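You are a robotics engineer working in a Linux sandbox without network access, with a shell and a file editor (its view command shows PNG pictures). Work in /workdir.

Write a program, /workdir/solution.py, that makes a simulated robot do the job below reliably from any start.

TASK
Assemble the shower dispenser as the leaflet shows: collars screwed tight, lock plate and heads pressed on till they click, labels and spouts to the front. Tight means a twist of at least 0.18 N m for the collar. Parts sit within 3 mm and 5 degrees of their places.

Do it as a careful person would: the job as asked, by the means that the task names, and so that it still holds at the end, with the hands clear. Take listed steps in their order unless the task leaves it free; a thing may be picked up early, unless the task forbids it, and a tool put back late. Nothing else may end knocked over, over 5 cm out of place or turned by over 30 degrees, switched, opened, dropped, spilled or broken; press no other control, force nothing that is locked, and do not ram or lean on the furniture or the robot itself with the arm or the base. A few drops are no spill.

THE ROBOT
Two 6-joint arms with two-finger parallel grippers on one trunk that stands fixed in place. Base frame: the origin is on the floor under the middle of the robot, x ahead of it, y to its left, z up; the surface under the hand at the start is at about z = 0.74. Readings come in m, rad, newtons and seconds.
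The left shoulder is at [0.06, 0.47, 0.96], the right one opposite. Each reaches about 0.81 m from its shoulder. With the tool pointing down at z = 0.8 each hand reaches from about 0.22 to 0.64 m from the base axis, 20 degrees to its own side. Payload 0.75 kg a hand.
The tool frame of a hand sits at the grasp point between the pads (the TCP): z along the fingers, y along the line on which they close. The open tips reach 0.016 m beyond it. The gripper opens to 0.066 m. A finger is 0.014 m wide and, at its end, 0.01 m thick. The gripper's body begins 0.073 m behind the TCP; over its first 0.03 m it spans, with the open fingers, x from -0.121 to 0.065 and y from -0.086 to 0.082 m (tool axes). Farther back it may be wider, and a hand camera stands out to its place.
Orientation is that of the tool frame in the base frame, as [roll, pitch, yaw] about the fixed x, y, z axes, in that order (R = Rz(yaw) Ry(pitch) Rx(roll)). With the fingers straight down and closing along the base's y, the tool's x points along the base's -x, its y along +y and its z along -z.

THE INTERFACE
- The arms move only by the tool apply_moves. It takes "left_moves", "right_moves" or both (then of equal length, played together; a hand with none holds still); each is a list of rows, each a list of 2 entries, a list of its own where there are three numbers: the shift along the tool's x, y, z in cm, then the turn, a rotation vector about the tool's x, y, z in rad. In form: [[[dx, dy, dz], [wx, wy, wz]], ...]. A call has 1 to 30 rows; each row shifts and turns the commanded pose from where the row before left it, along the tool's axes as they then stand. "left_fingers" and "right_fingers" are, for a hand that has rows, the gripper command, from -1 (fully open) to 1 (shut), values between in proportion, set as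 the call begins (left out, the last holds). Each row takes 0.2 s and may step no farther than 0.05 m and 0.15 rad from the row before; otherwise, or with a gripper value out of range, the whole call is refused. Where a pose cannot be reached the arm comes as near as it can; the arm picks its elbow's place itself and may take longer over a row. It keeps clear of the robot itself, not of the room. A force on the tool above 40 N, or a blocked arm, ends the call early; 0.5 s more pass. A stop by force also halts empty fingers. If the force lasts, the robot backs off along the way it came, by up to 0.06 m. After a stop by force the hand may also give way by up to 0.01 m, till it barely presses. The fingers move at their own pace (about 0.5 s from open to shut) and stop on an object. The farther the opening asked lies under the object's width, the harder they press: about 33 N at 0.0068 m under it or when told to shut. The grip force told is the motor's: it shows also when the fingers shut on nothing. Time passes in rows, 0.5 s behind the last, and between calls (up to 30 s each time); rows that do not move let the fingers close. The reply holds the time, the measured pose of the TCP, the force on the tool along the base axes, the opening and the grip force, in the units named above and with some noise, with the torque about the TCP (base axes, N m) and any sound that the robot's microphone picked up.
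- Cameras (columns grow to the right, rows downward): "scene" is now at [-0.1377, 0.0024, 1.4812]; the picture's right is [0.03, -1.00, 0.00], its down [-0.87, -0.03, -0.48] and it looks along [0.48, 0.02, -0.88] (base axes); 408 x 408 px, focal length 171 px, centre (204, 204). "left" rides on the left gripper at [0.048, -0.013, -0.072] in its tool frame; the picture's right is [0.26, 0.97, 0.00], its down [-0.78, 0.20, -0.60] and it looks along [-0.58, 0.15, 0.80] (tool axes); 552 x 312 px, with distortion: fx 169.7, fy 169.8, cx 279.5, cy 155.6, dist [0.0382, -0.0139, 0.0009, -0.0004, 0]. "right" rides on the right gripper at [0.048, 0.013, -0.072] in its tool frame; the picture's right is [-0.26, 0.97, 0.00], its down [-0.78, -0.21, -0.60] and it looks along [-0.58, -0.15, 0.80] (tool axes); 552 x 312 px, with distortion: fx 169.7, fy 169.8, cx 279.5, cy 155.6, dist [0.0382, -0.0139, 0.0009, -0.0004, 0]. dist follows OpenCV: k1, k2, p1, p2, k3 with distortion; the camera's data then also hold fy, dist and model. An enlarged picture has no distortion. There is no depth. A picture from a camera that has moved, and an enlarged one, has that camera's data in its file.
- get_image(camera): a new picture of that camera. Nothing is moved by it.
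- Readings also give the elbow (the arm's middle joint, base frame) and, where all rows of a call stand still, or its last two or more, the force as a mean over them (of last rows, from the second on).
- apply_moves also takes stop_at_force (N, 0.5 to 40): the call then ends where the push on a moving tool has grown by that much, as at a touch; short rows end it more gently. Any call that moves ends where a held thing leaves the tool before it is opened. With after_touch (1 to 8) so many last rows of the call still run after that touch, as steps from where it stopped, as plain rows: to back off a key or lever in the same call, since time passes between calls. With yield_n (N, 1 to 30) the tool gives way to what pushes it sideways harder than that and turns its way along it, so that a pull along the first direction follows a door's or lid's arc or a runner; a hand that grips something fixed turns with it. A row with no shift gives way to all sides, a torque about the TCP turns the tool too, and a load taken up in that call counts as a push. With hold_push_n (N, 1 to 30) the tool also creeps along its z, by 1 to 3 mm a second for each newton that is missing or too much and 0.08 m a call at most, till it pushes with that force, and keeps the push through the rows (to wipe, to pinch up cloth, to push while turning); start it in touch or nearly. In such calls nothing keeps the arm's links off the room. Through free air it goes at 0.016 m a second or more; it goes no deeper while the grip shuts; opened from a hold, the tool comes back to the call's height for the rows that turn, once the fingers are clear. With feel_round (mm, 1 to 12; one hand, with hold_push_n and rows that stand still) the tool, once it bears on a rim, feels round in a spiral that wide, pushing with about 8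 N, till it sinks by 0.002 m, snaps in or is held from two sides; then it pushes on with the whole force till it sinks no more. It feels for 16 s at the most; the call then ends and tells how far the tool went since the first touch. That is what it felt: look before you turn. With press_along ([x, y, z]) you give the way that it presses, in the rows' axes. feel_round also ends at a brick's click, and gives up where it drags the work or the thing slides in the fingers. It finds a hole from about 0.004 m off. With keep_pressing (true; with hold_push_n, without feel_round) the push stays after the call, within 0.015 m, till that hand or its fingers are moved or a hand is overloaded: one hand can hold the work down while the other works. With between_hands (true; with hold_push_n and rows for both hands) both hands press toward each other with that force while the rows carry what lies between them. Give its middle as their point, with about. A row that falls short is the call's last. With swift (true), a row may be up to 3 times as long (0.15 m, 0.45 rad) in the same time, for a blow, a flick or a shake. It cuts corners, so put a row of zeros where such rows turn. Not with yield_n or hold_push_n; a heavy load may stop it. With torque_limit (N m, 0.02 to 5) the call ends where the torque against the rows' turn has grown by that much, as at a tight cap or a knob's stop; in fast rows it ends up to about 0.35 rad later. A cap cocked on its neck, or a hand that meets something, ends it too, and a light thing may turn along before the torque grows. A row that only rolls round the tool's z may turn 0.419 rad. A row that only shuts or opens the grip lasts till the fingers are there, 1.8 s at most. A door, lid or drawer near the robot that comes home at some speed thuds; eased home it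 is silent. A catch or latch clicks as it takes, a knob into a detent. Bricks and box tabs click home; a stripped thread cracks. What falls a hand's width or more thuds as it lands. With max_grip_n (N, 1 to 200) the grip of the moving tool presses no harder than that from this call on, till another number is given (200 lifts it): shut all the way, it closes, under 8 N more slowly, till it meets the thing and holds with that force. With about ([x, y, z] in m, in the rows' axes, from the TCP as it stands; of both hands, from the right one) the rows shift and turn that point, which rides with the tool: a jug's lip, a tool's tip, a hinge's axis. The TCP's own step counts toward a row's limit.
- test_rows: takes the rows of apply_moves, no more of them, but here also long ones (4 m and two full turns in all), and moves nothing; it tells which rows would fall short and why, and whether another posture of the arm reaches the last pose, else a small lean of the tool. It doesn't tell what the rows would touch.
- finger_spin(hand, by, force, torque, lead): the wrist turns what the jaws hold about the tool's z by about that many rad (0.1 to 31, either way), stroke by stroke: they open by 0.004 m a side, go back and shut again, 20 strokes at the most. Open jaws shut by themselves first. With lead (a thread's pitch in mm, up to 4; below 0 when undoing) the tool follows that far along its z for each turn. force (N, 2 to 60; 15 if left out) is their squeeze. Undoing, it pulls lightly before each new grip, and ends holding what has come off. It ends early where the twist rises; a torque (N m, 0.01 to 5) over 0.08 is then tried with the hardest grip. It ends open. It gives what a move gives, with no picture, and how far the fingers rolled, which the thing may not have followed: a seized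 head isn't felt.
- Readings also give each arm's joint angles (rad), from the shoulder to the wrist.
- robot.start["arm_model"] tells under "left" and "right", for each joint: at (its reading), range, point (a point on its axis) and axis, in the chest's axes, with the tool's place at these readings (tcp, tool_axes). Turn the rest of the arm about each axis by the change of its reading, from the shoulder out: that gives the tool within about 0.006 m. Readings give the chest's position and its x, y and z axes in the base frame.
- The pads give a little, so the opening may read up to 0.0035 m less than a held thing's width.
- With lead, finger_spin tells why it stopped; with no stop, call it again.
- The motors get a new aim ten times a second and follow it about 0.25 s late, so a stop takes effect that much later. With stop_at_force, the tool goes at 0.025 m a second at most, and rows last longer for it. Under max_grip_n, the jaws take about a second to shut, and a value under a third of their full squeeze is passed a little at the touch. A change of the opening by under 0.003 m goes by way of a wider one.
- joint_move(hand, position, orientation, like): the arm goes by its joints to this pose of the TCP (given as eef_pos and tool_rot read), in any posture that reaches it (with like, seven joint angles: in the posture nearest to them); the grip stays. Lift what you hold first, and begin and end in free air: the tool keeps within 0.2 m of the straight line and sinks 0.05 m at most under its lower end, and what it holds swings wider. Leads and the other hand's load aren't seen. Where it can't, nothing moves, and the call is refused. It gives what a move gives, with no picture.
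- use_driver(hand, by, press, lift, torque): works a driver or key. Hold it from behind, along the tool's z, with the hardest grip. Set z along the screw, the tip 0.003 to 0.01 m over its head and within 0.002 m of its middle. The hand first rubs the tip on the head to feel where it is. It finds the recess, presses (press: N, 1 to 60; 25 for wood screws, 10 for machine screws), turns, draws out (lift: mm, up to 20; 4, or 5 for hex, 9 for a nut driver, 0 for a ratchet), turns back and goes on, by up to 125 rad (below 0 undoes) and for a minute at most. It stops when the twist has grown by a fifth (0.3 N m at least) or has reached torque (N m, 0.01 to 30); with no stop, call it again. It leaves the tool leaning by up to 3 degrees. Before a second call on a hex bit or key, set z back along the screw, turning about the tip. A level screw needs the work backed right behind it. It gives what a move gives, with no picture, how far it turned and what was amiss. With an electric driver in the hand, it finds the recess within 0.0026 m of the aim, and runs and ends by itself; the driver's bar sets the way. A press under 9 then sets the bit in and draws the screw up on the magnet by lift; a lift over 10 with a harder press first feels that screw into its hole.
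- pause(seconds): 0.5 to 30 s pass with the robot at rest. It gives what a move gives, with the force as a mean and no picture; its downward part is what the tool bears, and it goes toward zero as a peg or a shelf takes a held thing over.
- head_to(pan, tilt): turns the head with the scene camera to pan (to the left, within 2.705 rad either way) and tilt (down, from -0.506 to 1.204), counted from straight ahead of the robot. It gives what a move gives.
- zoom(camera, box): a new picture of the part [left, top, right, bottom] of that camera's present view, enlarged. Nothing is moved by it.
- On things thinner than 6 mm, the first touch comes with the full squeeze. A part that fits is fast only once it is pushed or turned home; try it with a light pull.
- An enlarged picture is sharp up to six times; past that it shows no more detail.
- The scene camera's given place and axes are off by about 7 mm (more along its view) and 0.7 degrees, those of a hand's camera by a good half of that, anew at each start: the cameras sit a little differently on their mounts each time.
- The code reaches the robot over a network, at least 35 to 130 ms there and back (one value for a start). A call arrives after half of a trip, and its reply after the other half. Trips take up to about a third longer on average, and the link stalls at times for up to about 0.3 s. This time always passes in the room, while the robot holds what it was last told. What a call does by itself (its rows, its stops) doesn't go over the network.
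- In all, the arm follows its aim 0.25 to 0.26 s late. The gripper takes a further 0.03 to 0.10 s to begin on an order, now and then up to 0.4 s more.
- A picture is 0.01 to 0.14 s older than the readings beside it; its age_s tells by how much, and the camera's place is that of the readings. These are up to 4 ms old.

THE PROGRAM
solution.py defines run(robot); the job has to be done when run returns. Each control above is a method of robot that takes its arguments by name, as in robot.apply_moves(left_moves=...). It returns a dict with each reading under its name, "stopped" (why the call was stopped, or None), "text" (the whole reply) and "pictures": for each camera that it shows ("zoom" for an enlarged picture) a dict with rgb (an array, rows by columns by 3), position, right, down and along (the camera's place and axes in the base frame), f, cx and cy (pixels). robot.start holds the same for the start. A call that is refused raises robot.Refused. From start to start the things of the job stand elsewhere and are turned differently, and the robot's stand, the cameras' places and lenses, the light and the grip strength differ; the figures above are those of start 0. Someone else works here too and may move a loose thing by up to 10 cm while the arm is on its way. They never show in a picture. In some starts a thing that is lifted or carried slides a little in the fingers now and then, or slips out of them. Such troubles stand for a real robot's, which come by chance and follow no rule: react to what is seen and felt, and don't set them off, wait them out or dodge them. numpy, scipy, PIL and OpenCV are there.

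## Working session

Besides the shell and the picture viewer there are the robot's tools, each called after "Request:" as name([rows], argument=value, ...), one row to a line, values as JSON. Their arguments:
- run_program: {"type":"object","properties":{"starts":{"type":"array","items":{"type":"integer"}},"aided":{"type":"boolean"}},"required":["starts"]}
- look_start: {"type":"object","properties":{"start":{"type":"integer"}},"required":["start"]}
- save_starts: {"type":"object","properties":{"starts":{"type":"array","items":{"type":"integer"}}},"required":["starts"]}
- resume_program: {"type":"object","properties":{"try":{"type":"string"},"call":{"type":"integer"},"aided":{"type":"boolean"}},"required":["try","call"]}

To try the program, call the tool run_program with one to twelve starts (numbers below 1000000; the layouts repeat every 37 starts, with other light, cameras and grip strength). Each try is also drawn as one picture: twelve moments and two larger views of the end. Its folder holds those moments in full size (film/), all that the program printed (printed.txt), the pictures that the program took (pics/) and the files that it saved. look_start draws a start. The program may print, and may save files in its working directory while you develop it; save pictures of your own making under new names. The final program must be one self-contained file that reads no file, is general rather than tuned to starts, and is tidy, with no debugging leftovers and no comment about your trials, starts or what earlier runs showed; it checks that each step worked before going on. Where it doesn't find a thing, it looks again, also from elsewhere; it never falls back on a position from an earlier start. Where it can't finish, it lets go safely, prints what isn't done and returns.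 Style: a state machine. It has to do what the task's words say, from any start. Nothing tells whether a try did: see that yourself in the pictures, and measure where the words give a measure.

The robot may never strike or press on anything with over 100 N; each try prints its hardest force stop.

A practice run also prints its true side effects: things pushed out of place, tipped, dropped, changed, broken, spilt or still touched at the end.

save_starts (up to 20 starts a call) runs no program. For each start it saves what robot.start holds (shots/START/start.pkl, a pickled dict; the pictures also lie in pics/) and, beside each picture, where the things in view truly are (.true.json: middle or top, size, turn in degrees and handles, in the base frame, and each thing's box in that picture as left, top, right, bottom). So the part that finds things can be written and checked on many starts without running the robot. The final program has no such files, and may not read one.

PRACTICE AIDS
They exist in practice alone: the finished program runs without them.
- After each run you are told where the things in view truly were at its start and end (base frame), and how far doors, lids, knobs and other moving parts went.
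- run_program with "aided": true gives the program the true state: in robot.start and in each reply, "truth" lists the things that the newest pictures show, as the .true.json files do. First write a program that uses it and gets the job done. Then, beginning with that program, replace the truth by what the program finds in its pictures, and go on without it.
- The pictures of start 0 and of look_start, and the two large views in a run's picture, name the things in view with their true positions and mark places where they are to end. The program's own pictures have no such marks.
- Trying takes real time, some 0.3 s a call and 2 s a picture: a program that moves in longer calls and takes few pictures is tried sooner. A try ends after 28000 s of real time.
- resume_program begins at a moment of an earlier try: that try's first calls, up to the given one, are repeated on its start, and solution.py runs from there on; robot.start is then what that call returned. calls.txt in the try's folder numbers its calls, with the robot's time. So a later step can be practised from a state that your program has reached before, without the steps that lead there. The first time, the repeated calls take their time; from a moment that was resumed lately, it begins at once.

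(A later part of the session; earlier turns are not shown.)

```bash
cd /workdir && cat src/f_things.py src/g_world.py
```

```text
# ---------------------------------------------------------------- the loose parts, and how to find one in pictures


def ramp(value, low, high):
    return np.clip((value - low) / (high - low), 0, 1)


def tint(view, colour):
    """How much each pixel has one of the parts' colours, judged against the colour of the board's mat."""
    if colour not in view.maps:
        r, g, b = np.moveaxis(np.log(view.smooth + 6) - np.log(view.mat + 6).astype(np.float32), 2, 0)
        pale = ramp(np.hypot(r - g - 0.15, b - g + 0.1), 0.4, 0.25)
        view.maps[colour] = {
            'green': lambda: ramp(2 * g - r - b, 0.25, 0.6) * ramp(g - r, 0.05, 0.2),
            'blue': lambda: ramp(b - r, 0.4, 0.65) * ramp(b - g, 0.1, 0.25),
            'orange': lambda: ramp(r - b, 0.9, 1.25) * ramp(r, -0.3, 0.1) * ramp(r - g, 0.95, 0.8),
            'white': lambda: ramp(r + g + b, 0.3, 1.2) * pale,
            'black': lambda: ramp(r + g + b, -0.3, -1.3) * pale}[colour]().astype(np.float32)
    return view.maps[colour]


def tinted_edges(view, colour, blur):
    if (colour, blur) not in view.maps:
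        own = cv2.GaussianBlur(grain(tint(view, colour), 0.12), (0, 0), blur) * max(1.0, blur / 1.5)
        view.maps[colour, blur] = 0.6 * view.edges(blur) + 0.4 * own
    return view.maps[colour, blur]


def ground(P):
    """The height of the board or the table under each point."""
    (x0, y0, x1, y1), x, y = BOARD * MM, P[..., 0], P[..., 1]
    return np.where((x > x0) & (x < x1) & (y > y0) & (y < y1), 0, TABLE_Z * MM)


def around(radius, heights, count=6, phase=0.0):
    angles = phase + np.arange(count) * 2 * np.pi / count
    return np.array([(radius * np.cos(a), radius * np.sin(a), z) for z in heights for a in angles]) * MM


class Kind:
    """A kind of part. Its core is a few points that show its colour; rests are the ways it can lie (turns about
    its x and y in degrees); homes are the holders it may be in; it looks the same after a turn by its period."""

    def __init__(self, name, shape, core, rests, period, homes=()):
        self.name, self.shape, self.core, self.period = name, shape, core, period
        self.rests = frame(turn(np.array([(a, b, 0) for a, b in rests]) * DEG))
        self.homes = [shift(*vec(*place) * MM) for place in homes]
        corners = shape.corners()
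        self.hull = corners[ConvexHull(corners).vertices]
        self.bounds = np.array([corners.min(0), corners.max(0)])
        self.middle = self.bounds.mean(0)
        self.radius = length(corners - self.middle).max()

    def grounded(self, poses):
        P = carry(poses, self.hull)
        return shift(z=(ground(P) - P[..., 2]).max(-1)) @ poses

    def centre(self, poses):
        return poses[..., :3, :3] @ self.middle + poses[..., :3, 3]

    def turned(self, poses, rotvecs):
        """Poses turned about the part's middle."""
        return nudged(poses @ shift(*self.middle), np.concatenate([0 * rotvecs, rotvecs], -1)) @ shift(*-self.middle)


BOTTLE = Kind('bottle', bottle_shape(), np.vstack([around(28, (7, 85), 4, np.pi / 4), around(9, (99,), 3)]),
              [(0, 0)] * 3 + [(90, 0)] * 3 + [(a, b) for a in (15, 35, 50, 65, 78) for b in (-15, 0, 15)], np.pi / 2)
PUMP = Kind('pump', pump_shape(), np.vstack([around(7, (1,), 4), around(0, (-20, -8, 10, 16, 26), 1)]),
            [(96, 0), (83, 0), (60, 0), (40, 0)], 0, [(RACK_X, y, RACK_TOP) for y in RACK_YS])
COLLAR = Kind('collar', collar_shape(), around(12, (14,), 8), [(0, 0)] * 3 + [(180, 0), (90, 0), (25, 0)], 0)
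PLATE = Kind('plate', plate_shape(), np.array([(x, y, 4) for x in (-15, 15) for y in (-110, -90, -32, 32, 90, 110)]) * MM,
             [(0, 0), (0, 0), (4, 0), (9, 0), (0, 18)], np.pi, [PLATE_REST])
HEAD = Kind('head', head_shape(), np.vstack([around(8, (16,), 5), np.array([(x, 0, 17) for x in (-18, -26, -34)]) * MM]),
            [(0, 0), (0, 0), (0, -21), (0, -21), (20, -10), (-20, -10), (0, 30), (60, 0), (-60, 0), (100, 0), (-100, 0),
             (180, 0)], 2 * np.pi, [(PEG_X, y, PEG_TOP) for y in PEG_YS])


class Thing(Body):
    def __init__(self, kind, colour):
        super().__init__(kind.shape)
        self.kind, self.colour = kind, colour
        self.name = colour + ' ' + kind.name if kind is BOTTLE else kind.name
        self.found = self.sure = self.seated = False
        self.doubt = spread(20, 20, 20, 20, 20, 20)
        self.credit = 0.0
        self.faces = np.zeros(4)

    @property
    def centre(self):
        return self.kind.centre(self.pose)


class Clues:
    """What one view tells of a part within some distance of a point: how far off the known bodies are at each
    pixel, where the part's colour stands out, and the rays through those pixels that no known body accounts for."""

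    def __init__(self, view, thing, blockers, near, within):
        self.view, self.thing = view, thing
        self.eye = view.camera.pose[:3, 3]
        v, u = np.mgrid[1:view.rgb.shape[0]:3, 1:view.rgb.shape[1]:3]
        rays = view.rays(np.c_[u.ravel(), v.ravel()])
        far = ranges(blockers, self.eye, rays).reshape(u.shape).astype(np.float32)
        self.far = cv2.erode(far, np.ones((3, 3))) + 8 * MM
        way = (self.eye[2] - 10 * MM) / np.maximum(-rays[:, 2], 0.05)
        close = length((self.eye + rays * way[:, None] - near)[:, :2]) < within
        colour = tint(view, thing.colour)[v, u]
        size = thing.kind.radius * view.f[0] / length(self.eye - near) / 3
        self.colour = np.clip(1.4 * (colour - 0.9 * cv2.GaussianBlur(colour, (0, 0), min(size, 30))), 0, 1)
        self.rays = rays[close & (self.far.ravel() > way) & (self.colour.ravel() > 0.35)]
        self.some = RANDOM.permutation(self.rays)[:30].astype(np.float32)

    def shown(self, Q):
        uv = self.view.pixels(Q)
        return uv, self.view.holds(uv) & (length(Q) < sample(self.far, (uv - 1) / 3))

    def guesses(self, count):
        """Resting poses that put some point of the part's core on one of the rays."""
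        kind = self.thing.kind
        rays = RANDOM.choice(self.rays, count)
        rest = spin(Z, RANDOM.uniform(-np.pi, np.pi, count)) @ RANDOM.choice(kind.rests, count)
        anchor = (rest[:, :3, :3] @ RANDOM.choice(kind.core, count)[..., None])[..., 0]
        height = anchor[:, 2] - (rest[:, 2, :3] @ kind.hull.T).min(1)
        spots = np.zeros((count, 3))
        for _ in range(2):
            spots = self.eye + rays * ((height + ground(spots) - self.eye[2]) / np.minimum(rays[:, 2], -0.05))[:, None]
        return kind.grounded(frame(p=spots - anchor) @ rest)

    def colouring(self, local):
        """How far the part has its colour at each pose (in the camera's axes); a bottle also has to cover the rays."""
        kind = self.thing.kind
        uv, shown = self.shown(carry(local, kind.core.astype(np.float32)))
        merit = 0.35 * dot(sample(self.colour, (uv - 1) / 3), shown) / (shown.sum(1) + 1.5)
        if kind is BOTTLE:
            rays = np.moveaxis(self.some @ self.view.camera.pose[:3, :3] @ local[:, :3, :3], 2, 0) + 1e-9
            low, high = ((bound - inv(local)[:, :3, 3]).T[..., None] / rays for bound in kind.bounds)
            merit += 0.4 * np.sum(np.minimum(low, high).max(0) < np.maximum(low, high).min(0), 1) / (len(self.some) + 1)
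        return merit

    def edging(self, local, blur):
        """How well the picture's edges run along the part's at each pose."""
        shape, view = self.thing.shape, self.view
        P, T, facing = shape.outline(inv(local)[:, :3, 3], np.linspace(0, len(shape.table) - 1, 90).astype(int))
        uv, shown = self.shown(carry(local, P))
        ways = doubled(view.pixels(carry(local, P + 0.5 * MM * T)) - uv)
        pixels = blur * view.f[0] / np.median(length(local[:, :3, 3]))
        edges = tinted_edges(view, self.thing.colour, float(np.clip(round(2 * pixels) / 2, 1, 6)))
        shown &= facing
        return dot(dot(sample(edges, uv), ways), shown) / (0.7 * shown.sum(1) + 0.3 * facing.sum(1) + 3)


def likeness(clues, poses, blur=None):
    """A quick measure of how well each of many poses fits the pictures: by colour, and with a blur (m) by edges."""
    total, weights = np.zeros((2, len(poses)))
    for clue in clues:
        local = (inv(clue.view.camera.pose) @ poses).astype(np.float32)
        middle = clue.thing.kind.centre(local)
        weight = clue.view.holds(clue.view.pixels(middle), 10) * clue.view.f[0] / length(middle)
        some = np.flatnonzero(weight)
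        if len(some):
            total[some] += weight[some] * (clue.colouring(local[some]) + (clue.edging(local[some], blur) if blur else 0))
        weights += weight
    return total / (weights + 0.05 * weights.max() + 1e-9)


def refine(thing, views, blockers, covariance, search=False):
    """Fits a part to the pictures from its present pose, and tells how well they bear it out (0 to 1)."""
    start, blockers = thing.local, blockers + [thing]
    if search:
        seek(views, [thing], blockers, thing, covariance)
    thing.doubt = fit(views, [thing], blockers, {thing: (start, covariance)})[thing]
    return credit(thing, views, blockers)


def credit(thing, views, blockers):
    others = [body for body in blockers if body is not thing]
    share, count = support(views, [thing], others + [thing])
    whole = sum(trace.count for trace in trace_all(views, [thing], [thing]))
    core = carry(thing.pose, thing.kind.core)
    colour = np.concatenate([sample(tint(view, thing.colour), view.project(core[view.sees(core, others)])) for view in views])
    return share * (0.7 + 0.3 * ramp(colour.sum() / (len(colour) + 0.5), 0.1, 0.6)) * min(1, 2.2 * count / (whole + 20)) ** 0.5


def intrudes(kind, poses, bodies):
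    """Whether a part at each pose would reach into one of the bodies."""
    points = carry(poses, np.vstack([kind.core, kind.middle]))
    inside = np.zeros(len(poses), bool)
    for body in bodies:
        inside |= body.shape.outside(carry(inv(body.pose), points)).min(1) < -1.0 * MM
    return inside


def hunt(thing, views, blockers, near, within):
    """Seeks a part lying loose within some distance of a point. Gives some poses, each with its credit."""
    kind = thing.kind
    clues = [Clues(view, thing, blockers, near, within) for view in views]
    most = max(len(clue.rays) for clue in clues)
    if most < 2:
        return []
    clues = [clue for clue in clues if len(clue.rays) > 0.1 * most]
    poses = np.concatenate([clue.guesses(int(5000 * len(clue.rays) / most)) for clue in clues])
    poses = poses[np.argsort(-likeness(clues, poses) - 0.12 * RANDOM.random(len(poses)))[:2000]]

    def vary(poses):
        steps = RANDOM.standard_normal((len(poses), 6)) * size
        steps[:, 3:] *= 1.2 / kind.radius
        steps[:, 3:5] *= RANDOM.random((len(poses), 1)) < 0.4
        return kind.grounded(frame(p=steps[:, :3]) @ kind.turned(poses, steps[:, 3:]))

    for size, keep in ((5, 80), (3.5, 50), (2.5, 30), (1.8, 20), (1.2, 14), (0.8, 10)):
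        size *= np.sqrt(kind.radius / 0.06) * MM
        poses = poses[~intrudes(kind, poses, blockers)]
        if not len(poses):
            return []
        poses = climb(lambda trials: likeness(clues, trials, 0.6 * size), poses, vary, keep, 20)
    results, tried, before = [], [], (thing.local, thing.doubt)
    for pose in poses[np.argsort(-likeness(clues, poses, 0.6 * size))]:
        if len(tried) < 4 and not any(apart(kind, pose, other) < 2 * MM for other in tried):
            tried.append(pose)
            thing.local = pose
            merit = refine(thing, showing(views, thing.centre), blockers, spread(4, 4, 1, 3, 3, 6))
            results.append((merit * (1 - 0.6 * intrudes(kind, thing.local[None], blockers)[0]), thing.local))
    thing.local, thing.doubt = before
    return results


def showing(views, point):
    return [view for view in views if view.holds(view.project(point), -20)] or views[:1]


def aligned(kind, pose, like):
    """Of the poses in which a part looks the same, the one nearest to another."""
    R = pose[:3, :3].T @ like[:3, :3]
    angle = np.arctan2(R[1, 0] - R[0, 1], R[0, 0] + R[1, 1])
    return pose @ spin(Z, angle - wrap(angle, kind.period) if kind.period else angle)


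def apart(kind, A, B):
    """How far a part's farthest corner lies between two poses."""
    return length(carry(aligned(kind, A, B), kind.hull) - carry(B, kind.hull)).max()


def on_holder(thing, views, blockers, home):
    """The credit and the pose of a part if it is in a holder, turned as fits best."""
    before, views = (thing.local, thing.doubt), showing(views, home[:3, 3])
    if thing.kind is HEAD:
        poses = home @ spin(Z, np.arange(0, 360, 5) * DEG)
        clues = [Clues(view, thing, blockers, home[:3, 3], 0.1) for view in views]
        home = poses[likeness(clues, poses, 1.2 * MM).argmax()]
    thing.local = home
    result = refine(thing, views, blockers, spread(1, 1, 0.5, 1, 1, 3), search=True), thing.local
    thing.local, thing.doubt = before
    return result
# ---------------------------------------------------------------- what is known of the table, kept up by looking

GOOD, FAIR = 0.55, 0.42
MAT_POINTS = np.array([(x, y, 0) for x in range(-70, 211, 14) for y in range(-370, 371, 14)]) * MM
LABEL_POINTS = np.array([(-25, y, z) for y in (-12, -4, 4, 12) for z in (42, 51, 64, 73)]) * MM
PLAIN_POINTS = np.array([(-25, y, z) for y in (-12, -4, 4, 12) for z in (12, 19, 26, 86)]) * MM


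class Trouble(Exception):
    """A step did not work out."""


class World:
    def __init__(self, robot):
        self.robot = robot
        self.arms = [Arm(robot, 'left'), Arm(robot, 'right')]
        self.scene_camera = Body()
        self.board, self.bracket = Body(board_shape()), Body(bracket_shape())
        self.shelf, self.leaflet = Body(shelf_shape()), Body(leaflet_shape())
        self.things = ([Thing(BOTTLE, colour) for colour in POCKETS] + [Thing(PLATE, 'black')]
                       + [Thing(kind, colour) for kind, colour in ((PUMP, 'white'), (COLLAR, 'white'), (HEAD, 'black'))
                          for _ in POCKETS])
        self.mats = {}

    def bodies(self, but=None):
        return [self.board, self.bracket, self.shelf, self.leaflet] + [t for t in self.things if t.found and t is not but]

    def picture(self, name, camera, whole=None, points=None):
        """A camera's whole picture, or the part of it around some points, enlarged."""
        if whole is None:
            return View(self.robot.get_image(camera=name)['pictures'][name], camera)
        uv = np.clip(whole.project(points), 0, whole.size)
        size = whole.size * np.clip(((uv.max(0) - uv.min(0)) / whole.size).max(), 1 / 6, 0.6)
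        corner = np.clip((uv.max(0) + uv.min(0) - size) / 2, 0, whole.size - size)
        box = [int(v) for v in np.round(np.r_[corner, corner + size])]
        return View(self.robot.zoom(camera=name, box=box)['pictures']['zoom'], camera)

    def weigh_light(self, name, views, blockers):
        points = MAT_POINTS[views[0].sees(MAT_POINTS, blockers)]
        if len(points) > 25:
            self.mats[name] = np.median(sample(views[0].smooth, views[0].project(points)), 0)
        for view in views:
            view.mat = self.mats.get(name, self.mats['scene'])

    # ------------------------------------------------------------ through the scene camera

    def find_board(self):
        """Sets the board's frame: where the scene camera and the arms stand in it."""
        fixed, camera = [self.board, self.bracket], self.scene_camera
        whole = self.picture('scene', camera)
        camera.local = whole.told
        view = self.picture('scene', camera, whole, np.array([(0.15, -0.5, 0.75), (0.15, 0.55, 0.75), (0.8, 0, 0.75)]))
        x, y = np.mgrid[0.15:0.6:0.006, -0.25:0.3:0.006].reshape(2, -1)
        _, board = max((scan(view, [body.shape for body in fixed], shift(x, y, 0.75) @ spin(Z, yaw * DEG), 2.0)
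                        for yaw in (0, -4, 4, -8, 8)), key=lambda result: result[0])
        camera.local = inv(board) @ whole.told
        seek([view], fixed, fixed, camera, spread(8, 8, 8, 0.7, 0.7, 1.2))
        fit([view], fixed, fixed, {camera: (camera.local, spread(10, 10, 10, 1, 1, 1))})
        base = frame(p=camera.local[:3, 3]) @ spin(Z, heading(camera.local @ inv(whole.told))) @ frame(p=-whole.told[:3, 3])
        self.shelf.local = base
        self.leaflet.local = shift(0.42, 0, TABLE_Z * MM)
        for arm in self.arms:
            arm.mount = base @ arm.shoulder
            arm.locate(arm.told)
        fit([view], [self.shelf], [], {self.shelf: (base, spread(8, 1, 1, 0.1, 0.1, 0.7))}, (5, 5, 4, 2, 1))
        return support([view], fixed, fixed + [self.shelf])[0] > 0.5

    def find_leaflet(self):
        view, = self.scene_views([(280, -380, 520, 380, 280)])
        x, y = np.mgrid[0.3:0.56:0.005, -0.3:0.3:0.005].reshape(2, -1)
        _, pose = max((scan(view, [self.leaflet.shape], shift(x, y, TABLE_Z * MM) @ spin(Z, yaw * DEG), 2.0)
                       for yaw in range(-24, 25, 3)), key=lambda result: result[0])
        self.leaflet.local = pose
        fit([view], [self.leaflet], [], {self.leaflet: (pose, spread(4, 4, 0.2, 0.05, 0.05, 2))})

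    def scene_views(self, patches):
        """The whole picture and an enlarged one for each patch (x0, y0, x1, y1, height in mm)."""
        camera = self.scene_camera
        whole = self.picture('scene', camera)
        views = [self.picture('scene', camera, whole, MM * np.array([(x, y, z) for x in (x0, x1) for y in (y0, y1) for z in (0, top)]))
                 for x0, y0, x1, y1, top in patches]
        fit(views, [self.board, self.bracket], self.bodies(), {camera: (camera.local, spread(3, 3, 3, 0.3, 0.3, 0.3))})
        self.weigh_light('scene', [whole] + views, self.bodies())
        return views

    def survey(self):
        """Finds everything that is not yet in its place."""
        views = self.scene_views([(x0, y0, x0 + 240, y0 + 290, 70) for x0 in (-110, 120) for y0 in (-420, -140, 140)])
        loose = [t for t in self.things if not t.seated and t.parent is None]
        for thing in loose:
            if thing.found and credit(thing, views, self.bodies()) < 0.7 * min(thing.credit, GOOD):
                thing.found = thing.sure = False
        for thing in loose:
            if not thing.found:
                self.find(thing, views, vec(0.15, 0, 0), 0.65)
                thing.sure = thing.credit > 0.7 and lean(thing.pose) < 3 * DEG
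        self.read_labels(views)

    # ------------------------------------------------------------ through either camera

    def find(self, thing, views, near, within, rival=None):
        """Seeks a part afresh, on its holders and lying loose. A rival pose has to be beaten."""
        blockers = self.bodies(but=thing) + [f for arm in self.arms if views[0].camera is arm.camera for f in arm.fingers]
        results = [rival] if rival else []
        for home in thing.kind.homes:
            if length(home[:3, 3] - near) < within + 0.1 and not any(
                    t.kind is thing.kind and length(t.pose[:3, 3] - home[:3, 3]) < 10 * MM for t in self.things if t in blockers):
                merit, pose = on_holder(thing, views, blockers, home)
                results.append((merit + 0.05 * (merit > FAIR), pose))
        if not results or max(merit for merit, _ in results) < 0.7 or rival:
            results += hunt(thing, views, blockers, near, within)
        thing.credit, pose = max(results, key=lambda result: result[0], default=(0, thing.local))
        pose = aligned(thing.kind, pose, thing.local)
        if apart(thing.kind, pose, thing.local) > 8 * MM:
            thing.faces[:] = 0
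        thing.found, thing.local = thing.credit > 0.25, pose
        thing.doubt = spread(2, 2, 2, 2, 2, 2)

    def read_labels(self, views, more=()):
        """Counts for each side of each bottle what speaks for the label being on it."""
        blockers = self.bodies() + list(more)
        for bottle, view, k in product([t for t in self.things if t.kind is BOTTLE and t.found and t.sure], views, range(4)):
            face = bottle.pose @ spin(Z, k * np.pi / 2)
            sight = view.camera.pose[:3, 3] - carry(face, LABEL_POINTS.mean(0))
            facing = unit(sight) @ -face[:3, 0]
            if facing < 0.22 or facing * view.f[0] / length(sight) < 200:
                continue
            label, plain = (view.project(P[view.sees(P, blockers)]) for P in (carry(face, LABEL_POINTS), carry(face, PLAIN_POINTS)))
            if len(label) >= 5:
                colour = sample(tint(view, bottle.colour), label)
                if np.median(colour) > 0.6:
                    bottle.faces[k] -= 1
                elif colour.max() < 0.05 and np.sum(sample(tint(view, bottle.colour), plain) > 0.7) > max(2, 0.7 * len(plain)):
                    bottle.faces[k] += 1

    # ------------------------------------------------------------ through a hand's camera

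    def calibrate(self, arm):
        """Finds how the camera sits on the hand, from where it sees the open fingers."""
        whole = self.picture(arm.side, arm.camera)
        points = carry(arm.tool.pose, np.array([(0, -48, 5), (0, 48, 5)]) * MM)
        views = [whole, self.picture(arm.side, arm.camera, whole, points)]
        fingers = [Body(finger.shape, finger.local, arm.tool) for finger in arm.fingers]
        covariance = spread(4, 4, 4, 0.25, 0.25, 0.25)
        seek(views[:1], fingers, fingers, arm.camera, covariance)
        seek(views[1:], fingers, fingers, arm.camera, covariance / 25)
        fit(views, fingers, fingers, {arm.camera: (arm.nominal, covariance)})
        arm.calibrated = support(views[1:], fingers, fingers)[0] > 0.7
        return arm.calibrated

    def look(self, arm, focus=(), points=None):
        """Takes a whole and an enlarged picture, and fits the tool's pose and the parts in focus to them.
        Gives the views, or None where the picture does not fit the board."""
        whole = self.picture(arm.side, arm.camera)
        arm.locate(whole.told @ inv(arm.nominal))
        tool, blockers = arm.tool, self.bodies() + arm.fingers
        expected, doubt = tool.local, arm.drift.doubt(arm.q) + spread(0.7, 0.7, 0.7, 0.3, 0.3, 0.3)
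        marks = [self.board, self.bracket] + [t for t in self.things if t.found and t.sure and t.parent is None]
        for wider in (1, 6):
            tool.local = expected
            seek([whole], marks, blockers, tool, wider * doubt)
            share, count = support([whole], [self.board, self.bracket], blockers)
            if share > 0.4:
                break
        if points is None and focus:
            points = carry(focus[0].pose, focus[0].kind.hull)
        views = [whole]
        if points is not None:
            views.append(self.picture(arm.side, arm.camera, whole, np.vstack([points + 9 * MM * way for way in np.vstack([np.eye(3), -np.eye(3)])])))
        self.weigh_light(arm.side, views, blockers)
        priors = {t: (t.local, t.doubt + spread(0.3, 0.3, 0.3, 0.3, 0.3, 0.3)) for t in marks[2:]}
        for thing in focus:
            priors[thing] = thing.local, spread(1, 1, 1, 1, 1, 1) if thing.seated else spread(2.5, 2.5, 2.5, 3, 3, 3)
            seek(views[-1:], [thing], blockers, thing, priors[thing][1])
        priors[tool] = expected, 4 * doubt
        bodies = marks + [t for t in focus if t not in marks]
        doubts = fit(views, bodies, blockers, priors)
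        share, count = support([whole], [self.board, self.bracket], blockers)
        if share < 0.4 and count > 40:
            for body, (pose, _) in priors.items():
                body.local = pose
            return None
        for thing in priors:
            if thing is not tool:
                thing.doubt = doubts[thing]
        for thing in focus:
            thing.credit = credit(thing, views[-1:], blockers)
        seen = tool.local
        arm.drift.learn(arm.q, offset(forward(arm.q)[0], inv(arm.mount) @ seen), doubts[tool])
        arm.locate(arm.told)
        self.read_labels(views[-1:], arm.fingers)
        return views
```

```bash
cd /workdir && cat dev.py t8.py; cat lay.py; cat explib.py | head -80
```

```text
import glob,pickle,time,sys,os
for f in sorted(glob.glob('/workdir/src/[a-y]_*.py')): exec(compile(open(f).read(),f,'exec'))
np.set_printoptions(precision=2,suppress=True,linewidth=180)
U=np.repeat([1e3,1/DEG],3)
def draw(view,bodies,blockers=None,scale=2,gamma=0.7,apart=3,im=None,color=(255,0,0)):
    if im is None: im=cv2.resize((255*(view.rgb/255.)**gamma).astype(np.uint8),None,fx=scale,fy=scale,interpolation=cv2.INTER_CUBIC)
    if not bodies: return im
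    t=Trace(view,bodies,bodies if blockers is None else blockers,apart)
    if t.count:
        t.project()
        for u,v in (t.uv+0.5)*scale-0.5: cv2.circle(im,(int(round(u*16)),int(round(v*16))),14,color,-1,cv2.LINE_AA,4)
    return im
def grid(ims,cols,name='v/a.png'):
    from PIL import Image
    h=max(i.shape[0] for i in ims);w=max(i.shape[1] for i in ims)
    M=np.zeros((h*(-(-len(ims)//cols)),w*cols,3),np.uint8)
    for k,i in enumerate(ims): M[k//cols*h:k//cols*h+i.shape[0],k%cols*w:k%cols*w+i.shape[1]]=i
    Image.fromarray(M).save(name)
SURVEY=[f'runs/012_start{s}' for s in(37,38,39,40)]+[f'runs/013_start{s}' for s in(43,45,46,48,52,54,55,58,61,64,65,70)]
def schur(views,bodies,blockers,priors,variants,reach=.4,scale_b=.15):
    """variants: list of dict old_shape->new_shape (1e-3 step). returns A,b on params"""
    n=6*len(priors); m=len(variants); A=np.zeros((n+m,n+m)); b=np.zeros(n+m)
    if n:
        A[:n,:n]=block_diag(*[np.linalg.inv(c) for _,c in priors.values()])
        b[:n]=A[:n,:n]@np.concatenate([offset(body.local,p) for body,(p,_) in priors.items()])
    for tr in trace_all(views,bodies,blockers):
        tr.project(); scale=length(tr.pull)*MM; window=np.clip(reach*(scale+1.5),1.3,9)
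        off,clear=tr.view.find_edges(tr.uv,tr.normal,window); w=clear/(1+(2*off/window)**2)**2
        w/=.4**2+np.bincount(tr.edge,w)[tr.edge]*(.2**2+(scale_b*scale)**2)
        cols=[]
        for var in variants:
            old=[x.shape for x in bodies]
            if not any(s in var for s in old): cols.append(np.zeros(tr.count)); continue
            for x in bodies: x.shape=var.get(x.shape,x.shape)
            cols.append(np.sum((tr.points()[0]-tr.P)*tr.pull,1)/1e-2)
            for x,s in zip(bodies,old): x.shape=s
        J=np.hstack([tr.jacobian(x) for x in priors]+[np.array(cols).T]); A+=J.T@(J*w[:,None]); b+=J.T@(w*off)
    if not n: return A,b
    K=np.linalg.solve(A[:n,:n],A[:n,n:]).T
    return A[n:,n:]-K@A[:n,n:],b[n:]-K@b[:n]
class Replay:
    """serves saved pictures; zooms are cut from the best saved picture"""
    def __init__(self,start,pics): self.start=start; self.pics=pics
    def get_image(self,camera): return {'pictures':{camera:self.pics[0]}}
    def zoom(self,camera,box):
        w=View(self.pics[0],Body()); W,H=w.size.astype(int); k=W/(box[2]-box[0])
        p=dict(self.pics[0]); p.pop('dist',None); p.pop('fy',None); p['f']=w.f[0]*k; p['cx']=(p['cx']-box[0])*k; p['cy']=(p['cy']-box[1])*k
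        z=View(p,Body()); v,u=np.mgrid[:H,:W]; rays=z.rays(np.c_[u.ravel(),v.ravel()]); out=np.zeros((H*W,3),np.uint8)
        for q in sorted(self.pics,key=lambda q:q['f']):
            s=View(q,Body()); uv=s.pixels(rays); ok=s.holds(uv,0); out[ok]=sample(s.rgb,uv)[ok]
        p['rgb']=out.reshape(H,W,3); return {'pictures':{'zoom':p}}
NAME={'green':'shampoo bottle','blue':'conditioner bottle','orange':'body wash bottle'}
TRUE={'pump':'pump','collar':'collar','head':'pump head','plate':'lock plate','leaflet':'leaflet'}
def against(th,truth,B):
    c=[t for t in truth if t['name']==(NAME[th.colour] if th.kind is BOTTLE else TRUE[th.kind.name])]
    if not c: return None
    tr=min(c,key=lambda t:length(th.centre+B-t['centre']))
    return (th.centre+B-tr['centre'])*1e3,round(lean(th.pose)/DEG),tr['tilt'],round(wrap(heading(th.pose)-(tr['yaw']+90)*DEG,th.kind.period or 1e-3)/DEG),tr
from dev import *
ims=[]; WS={}
for run in SURVEY:
    d=pickle.load(open(run+'/log.pkl','rb')); t0=time.time()
    st=dict(d['start'],pictures={h:[l['pic'] for l in d['log'] if l['cam']==h][0] for h in('left','right')})
    w=World(Replay(st,[l['pic'] for l in d['log'][:8]]))
    ok=w.find_board(); t1=time.time(); w.find_leaflet(); t2=time.time(); w.survey()
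    print(run[-2:],ok,offset(shift(*-d['B']),w.shelf.local)*U,round(t1-t0,1),round(t2-t1,1),round(time.time()-t2,1),[(offset(shift(*(t['centre']-d['B'])*[1,1,0])@spin(Z,(t['yaw']+90)*DEG),w.leaflet.local)*U)[[0,1,5]] for t in d['truth'] if t['name']=='leaflet'][0])
    for th in w.things:
        r=against(th,d['truth'],d['B']) if th.found else None
        lab=''
        if th.kind is BOTTLE and r and not r[2]:
            k=round(wrap((r[4]['yaw']+90)*DEG-heading(th.pose))/np.pi*2)%4; lab=(th.faces,k)
            if th.faces[k]<0 or (np.delete(th.faces,k)>0).any(): print('LABEL',lab)
        if not r or length(r[0])>3 or th.credit<.55 or abs(r[1]-r[2])>4 or abs(r[3])>4: print('   ',th.name,round(th.credit,2),r and r[:4],lab)
    WS[run]=[(t.found,t.sure,t.local,t.credit,t.faces) for t in w.things],w.shelf.local,w.scene_camera.local,w.leaflet.local
    ims.append(draw(View(d['log'][1]['pic'],w.scene_camera),w.bodies()[2:],w.bodies(),scale=1)[100:330])
grid(ims,4); pickle.dump(WS,open('WS.pkl','wb'))
import json,pickle,sys
for s in range(40):
    try: d=pickle.load(open(f'shots/{s}/start.pkl','rb'))
    except: continue
    things={}
    for c in ['scene','left','right']:
        for t in json.load(open(f'shots/{s}/pics/000_{c}.true.json'))['things']:
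            things[(t['name'],tuple(t['centre']))]=t
    b=[t for t in things.values() if t['name']=='dispenser bracket'][0]
    print('==',s,'bracket',b['centre'],b.get('yaw'),'L',d['left_eef_pos'],'R',d['right_eef_pos'], 'n',len(things))
    out=[]
    for (n,c),t in sorted(things.items()):
        if n in('dispenser bracket',): continue
        r=[round(c[i]-b['centre'][i],3) for i in range(2)]
        if n=='pump' and t.get('yaw')==-90 and t.get('tilt')==0 and r[0]==0.17: continue
        if n=='collar' and t.get('yaw')==-90 and t.get('tilt')==0 and r[0]==-0.005: continue
        if n=='pump head' and t.get('yaw')==-90 and t.get('tilt')==0 and r[0]==0.146: continue
        if n=='lock plate' and r==[0.165,-0.03]: continue
        if n=='dispenser parts board' and r==[0.07,0]: continue
        print('    ',n,c,'rel',r,t.get('yaw'),t.get('tilt'), t if 'yaw' not in t else '') if n!='leaflet' else print('     leaflet',r,t.get('yaw'))
import pickle,time
def tool(r,h): return frame(Rotation.from_euler('xyz',r[h+'_tool_rot']).as_matrix(),r[h+'_eef_pos'])
def rows(A,B,step=0.04,ang=0.12):
    rv=rotvec(A[:3,:3].T@B[:3,:3]); d=B[:3,3]-A[:3,3]
    n=int(max(1,np.ceil(np.linalg.norm(d)/step),np.ceil(np.linalg.norm(rv)/ang)))
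    return [[list(map(float,(A[:3,:3]@turn(rv*i/n)).T@d/n*100)),list(map(float,rv/n))] for i in range(n)]
def ori(p,yaw=0,tilt=0): return frame(turn(Z*yaw*DEG)@DOWN@turn(Y*tilt*DEG),p)
STILL=[[0,0,0],[0,0,0]]
```

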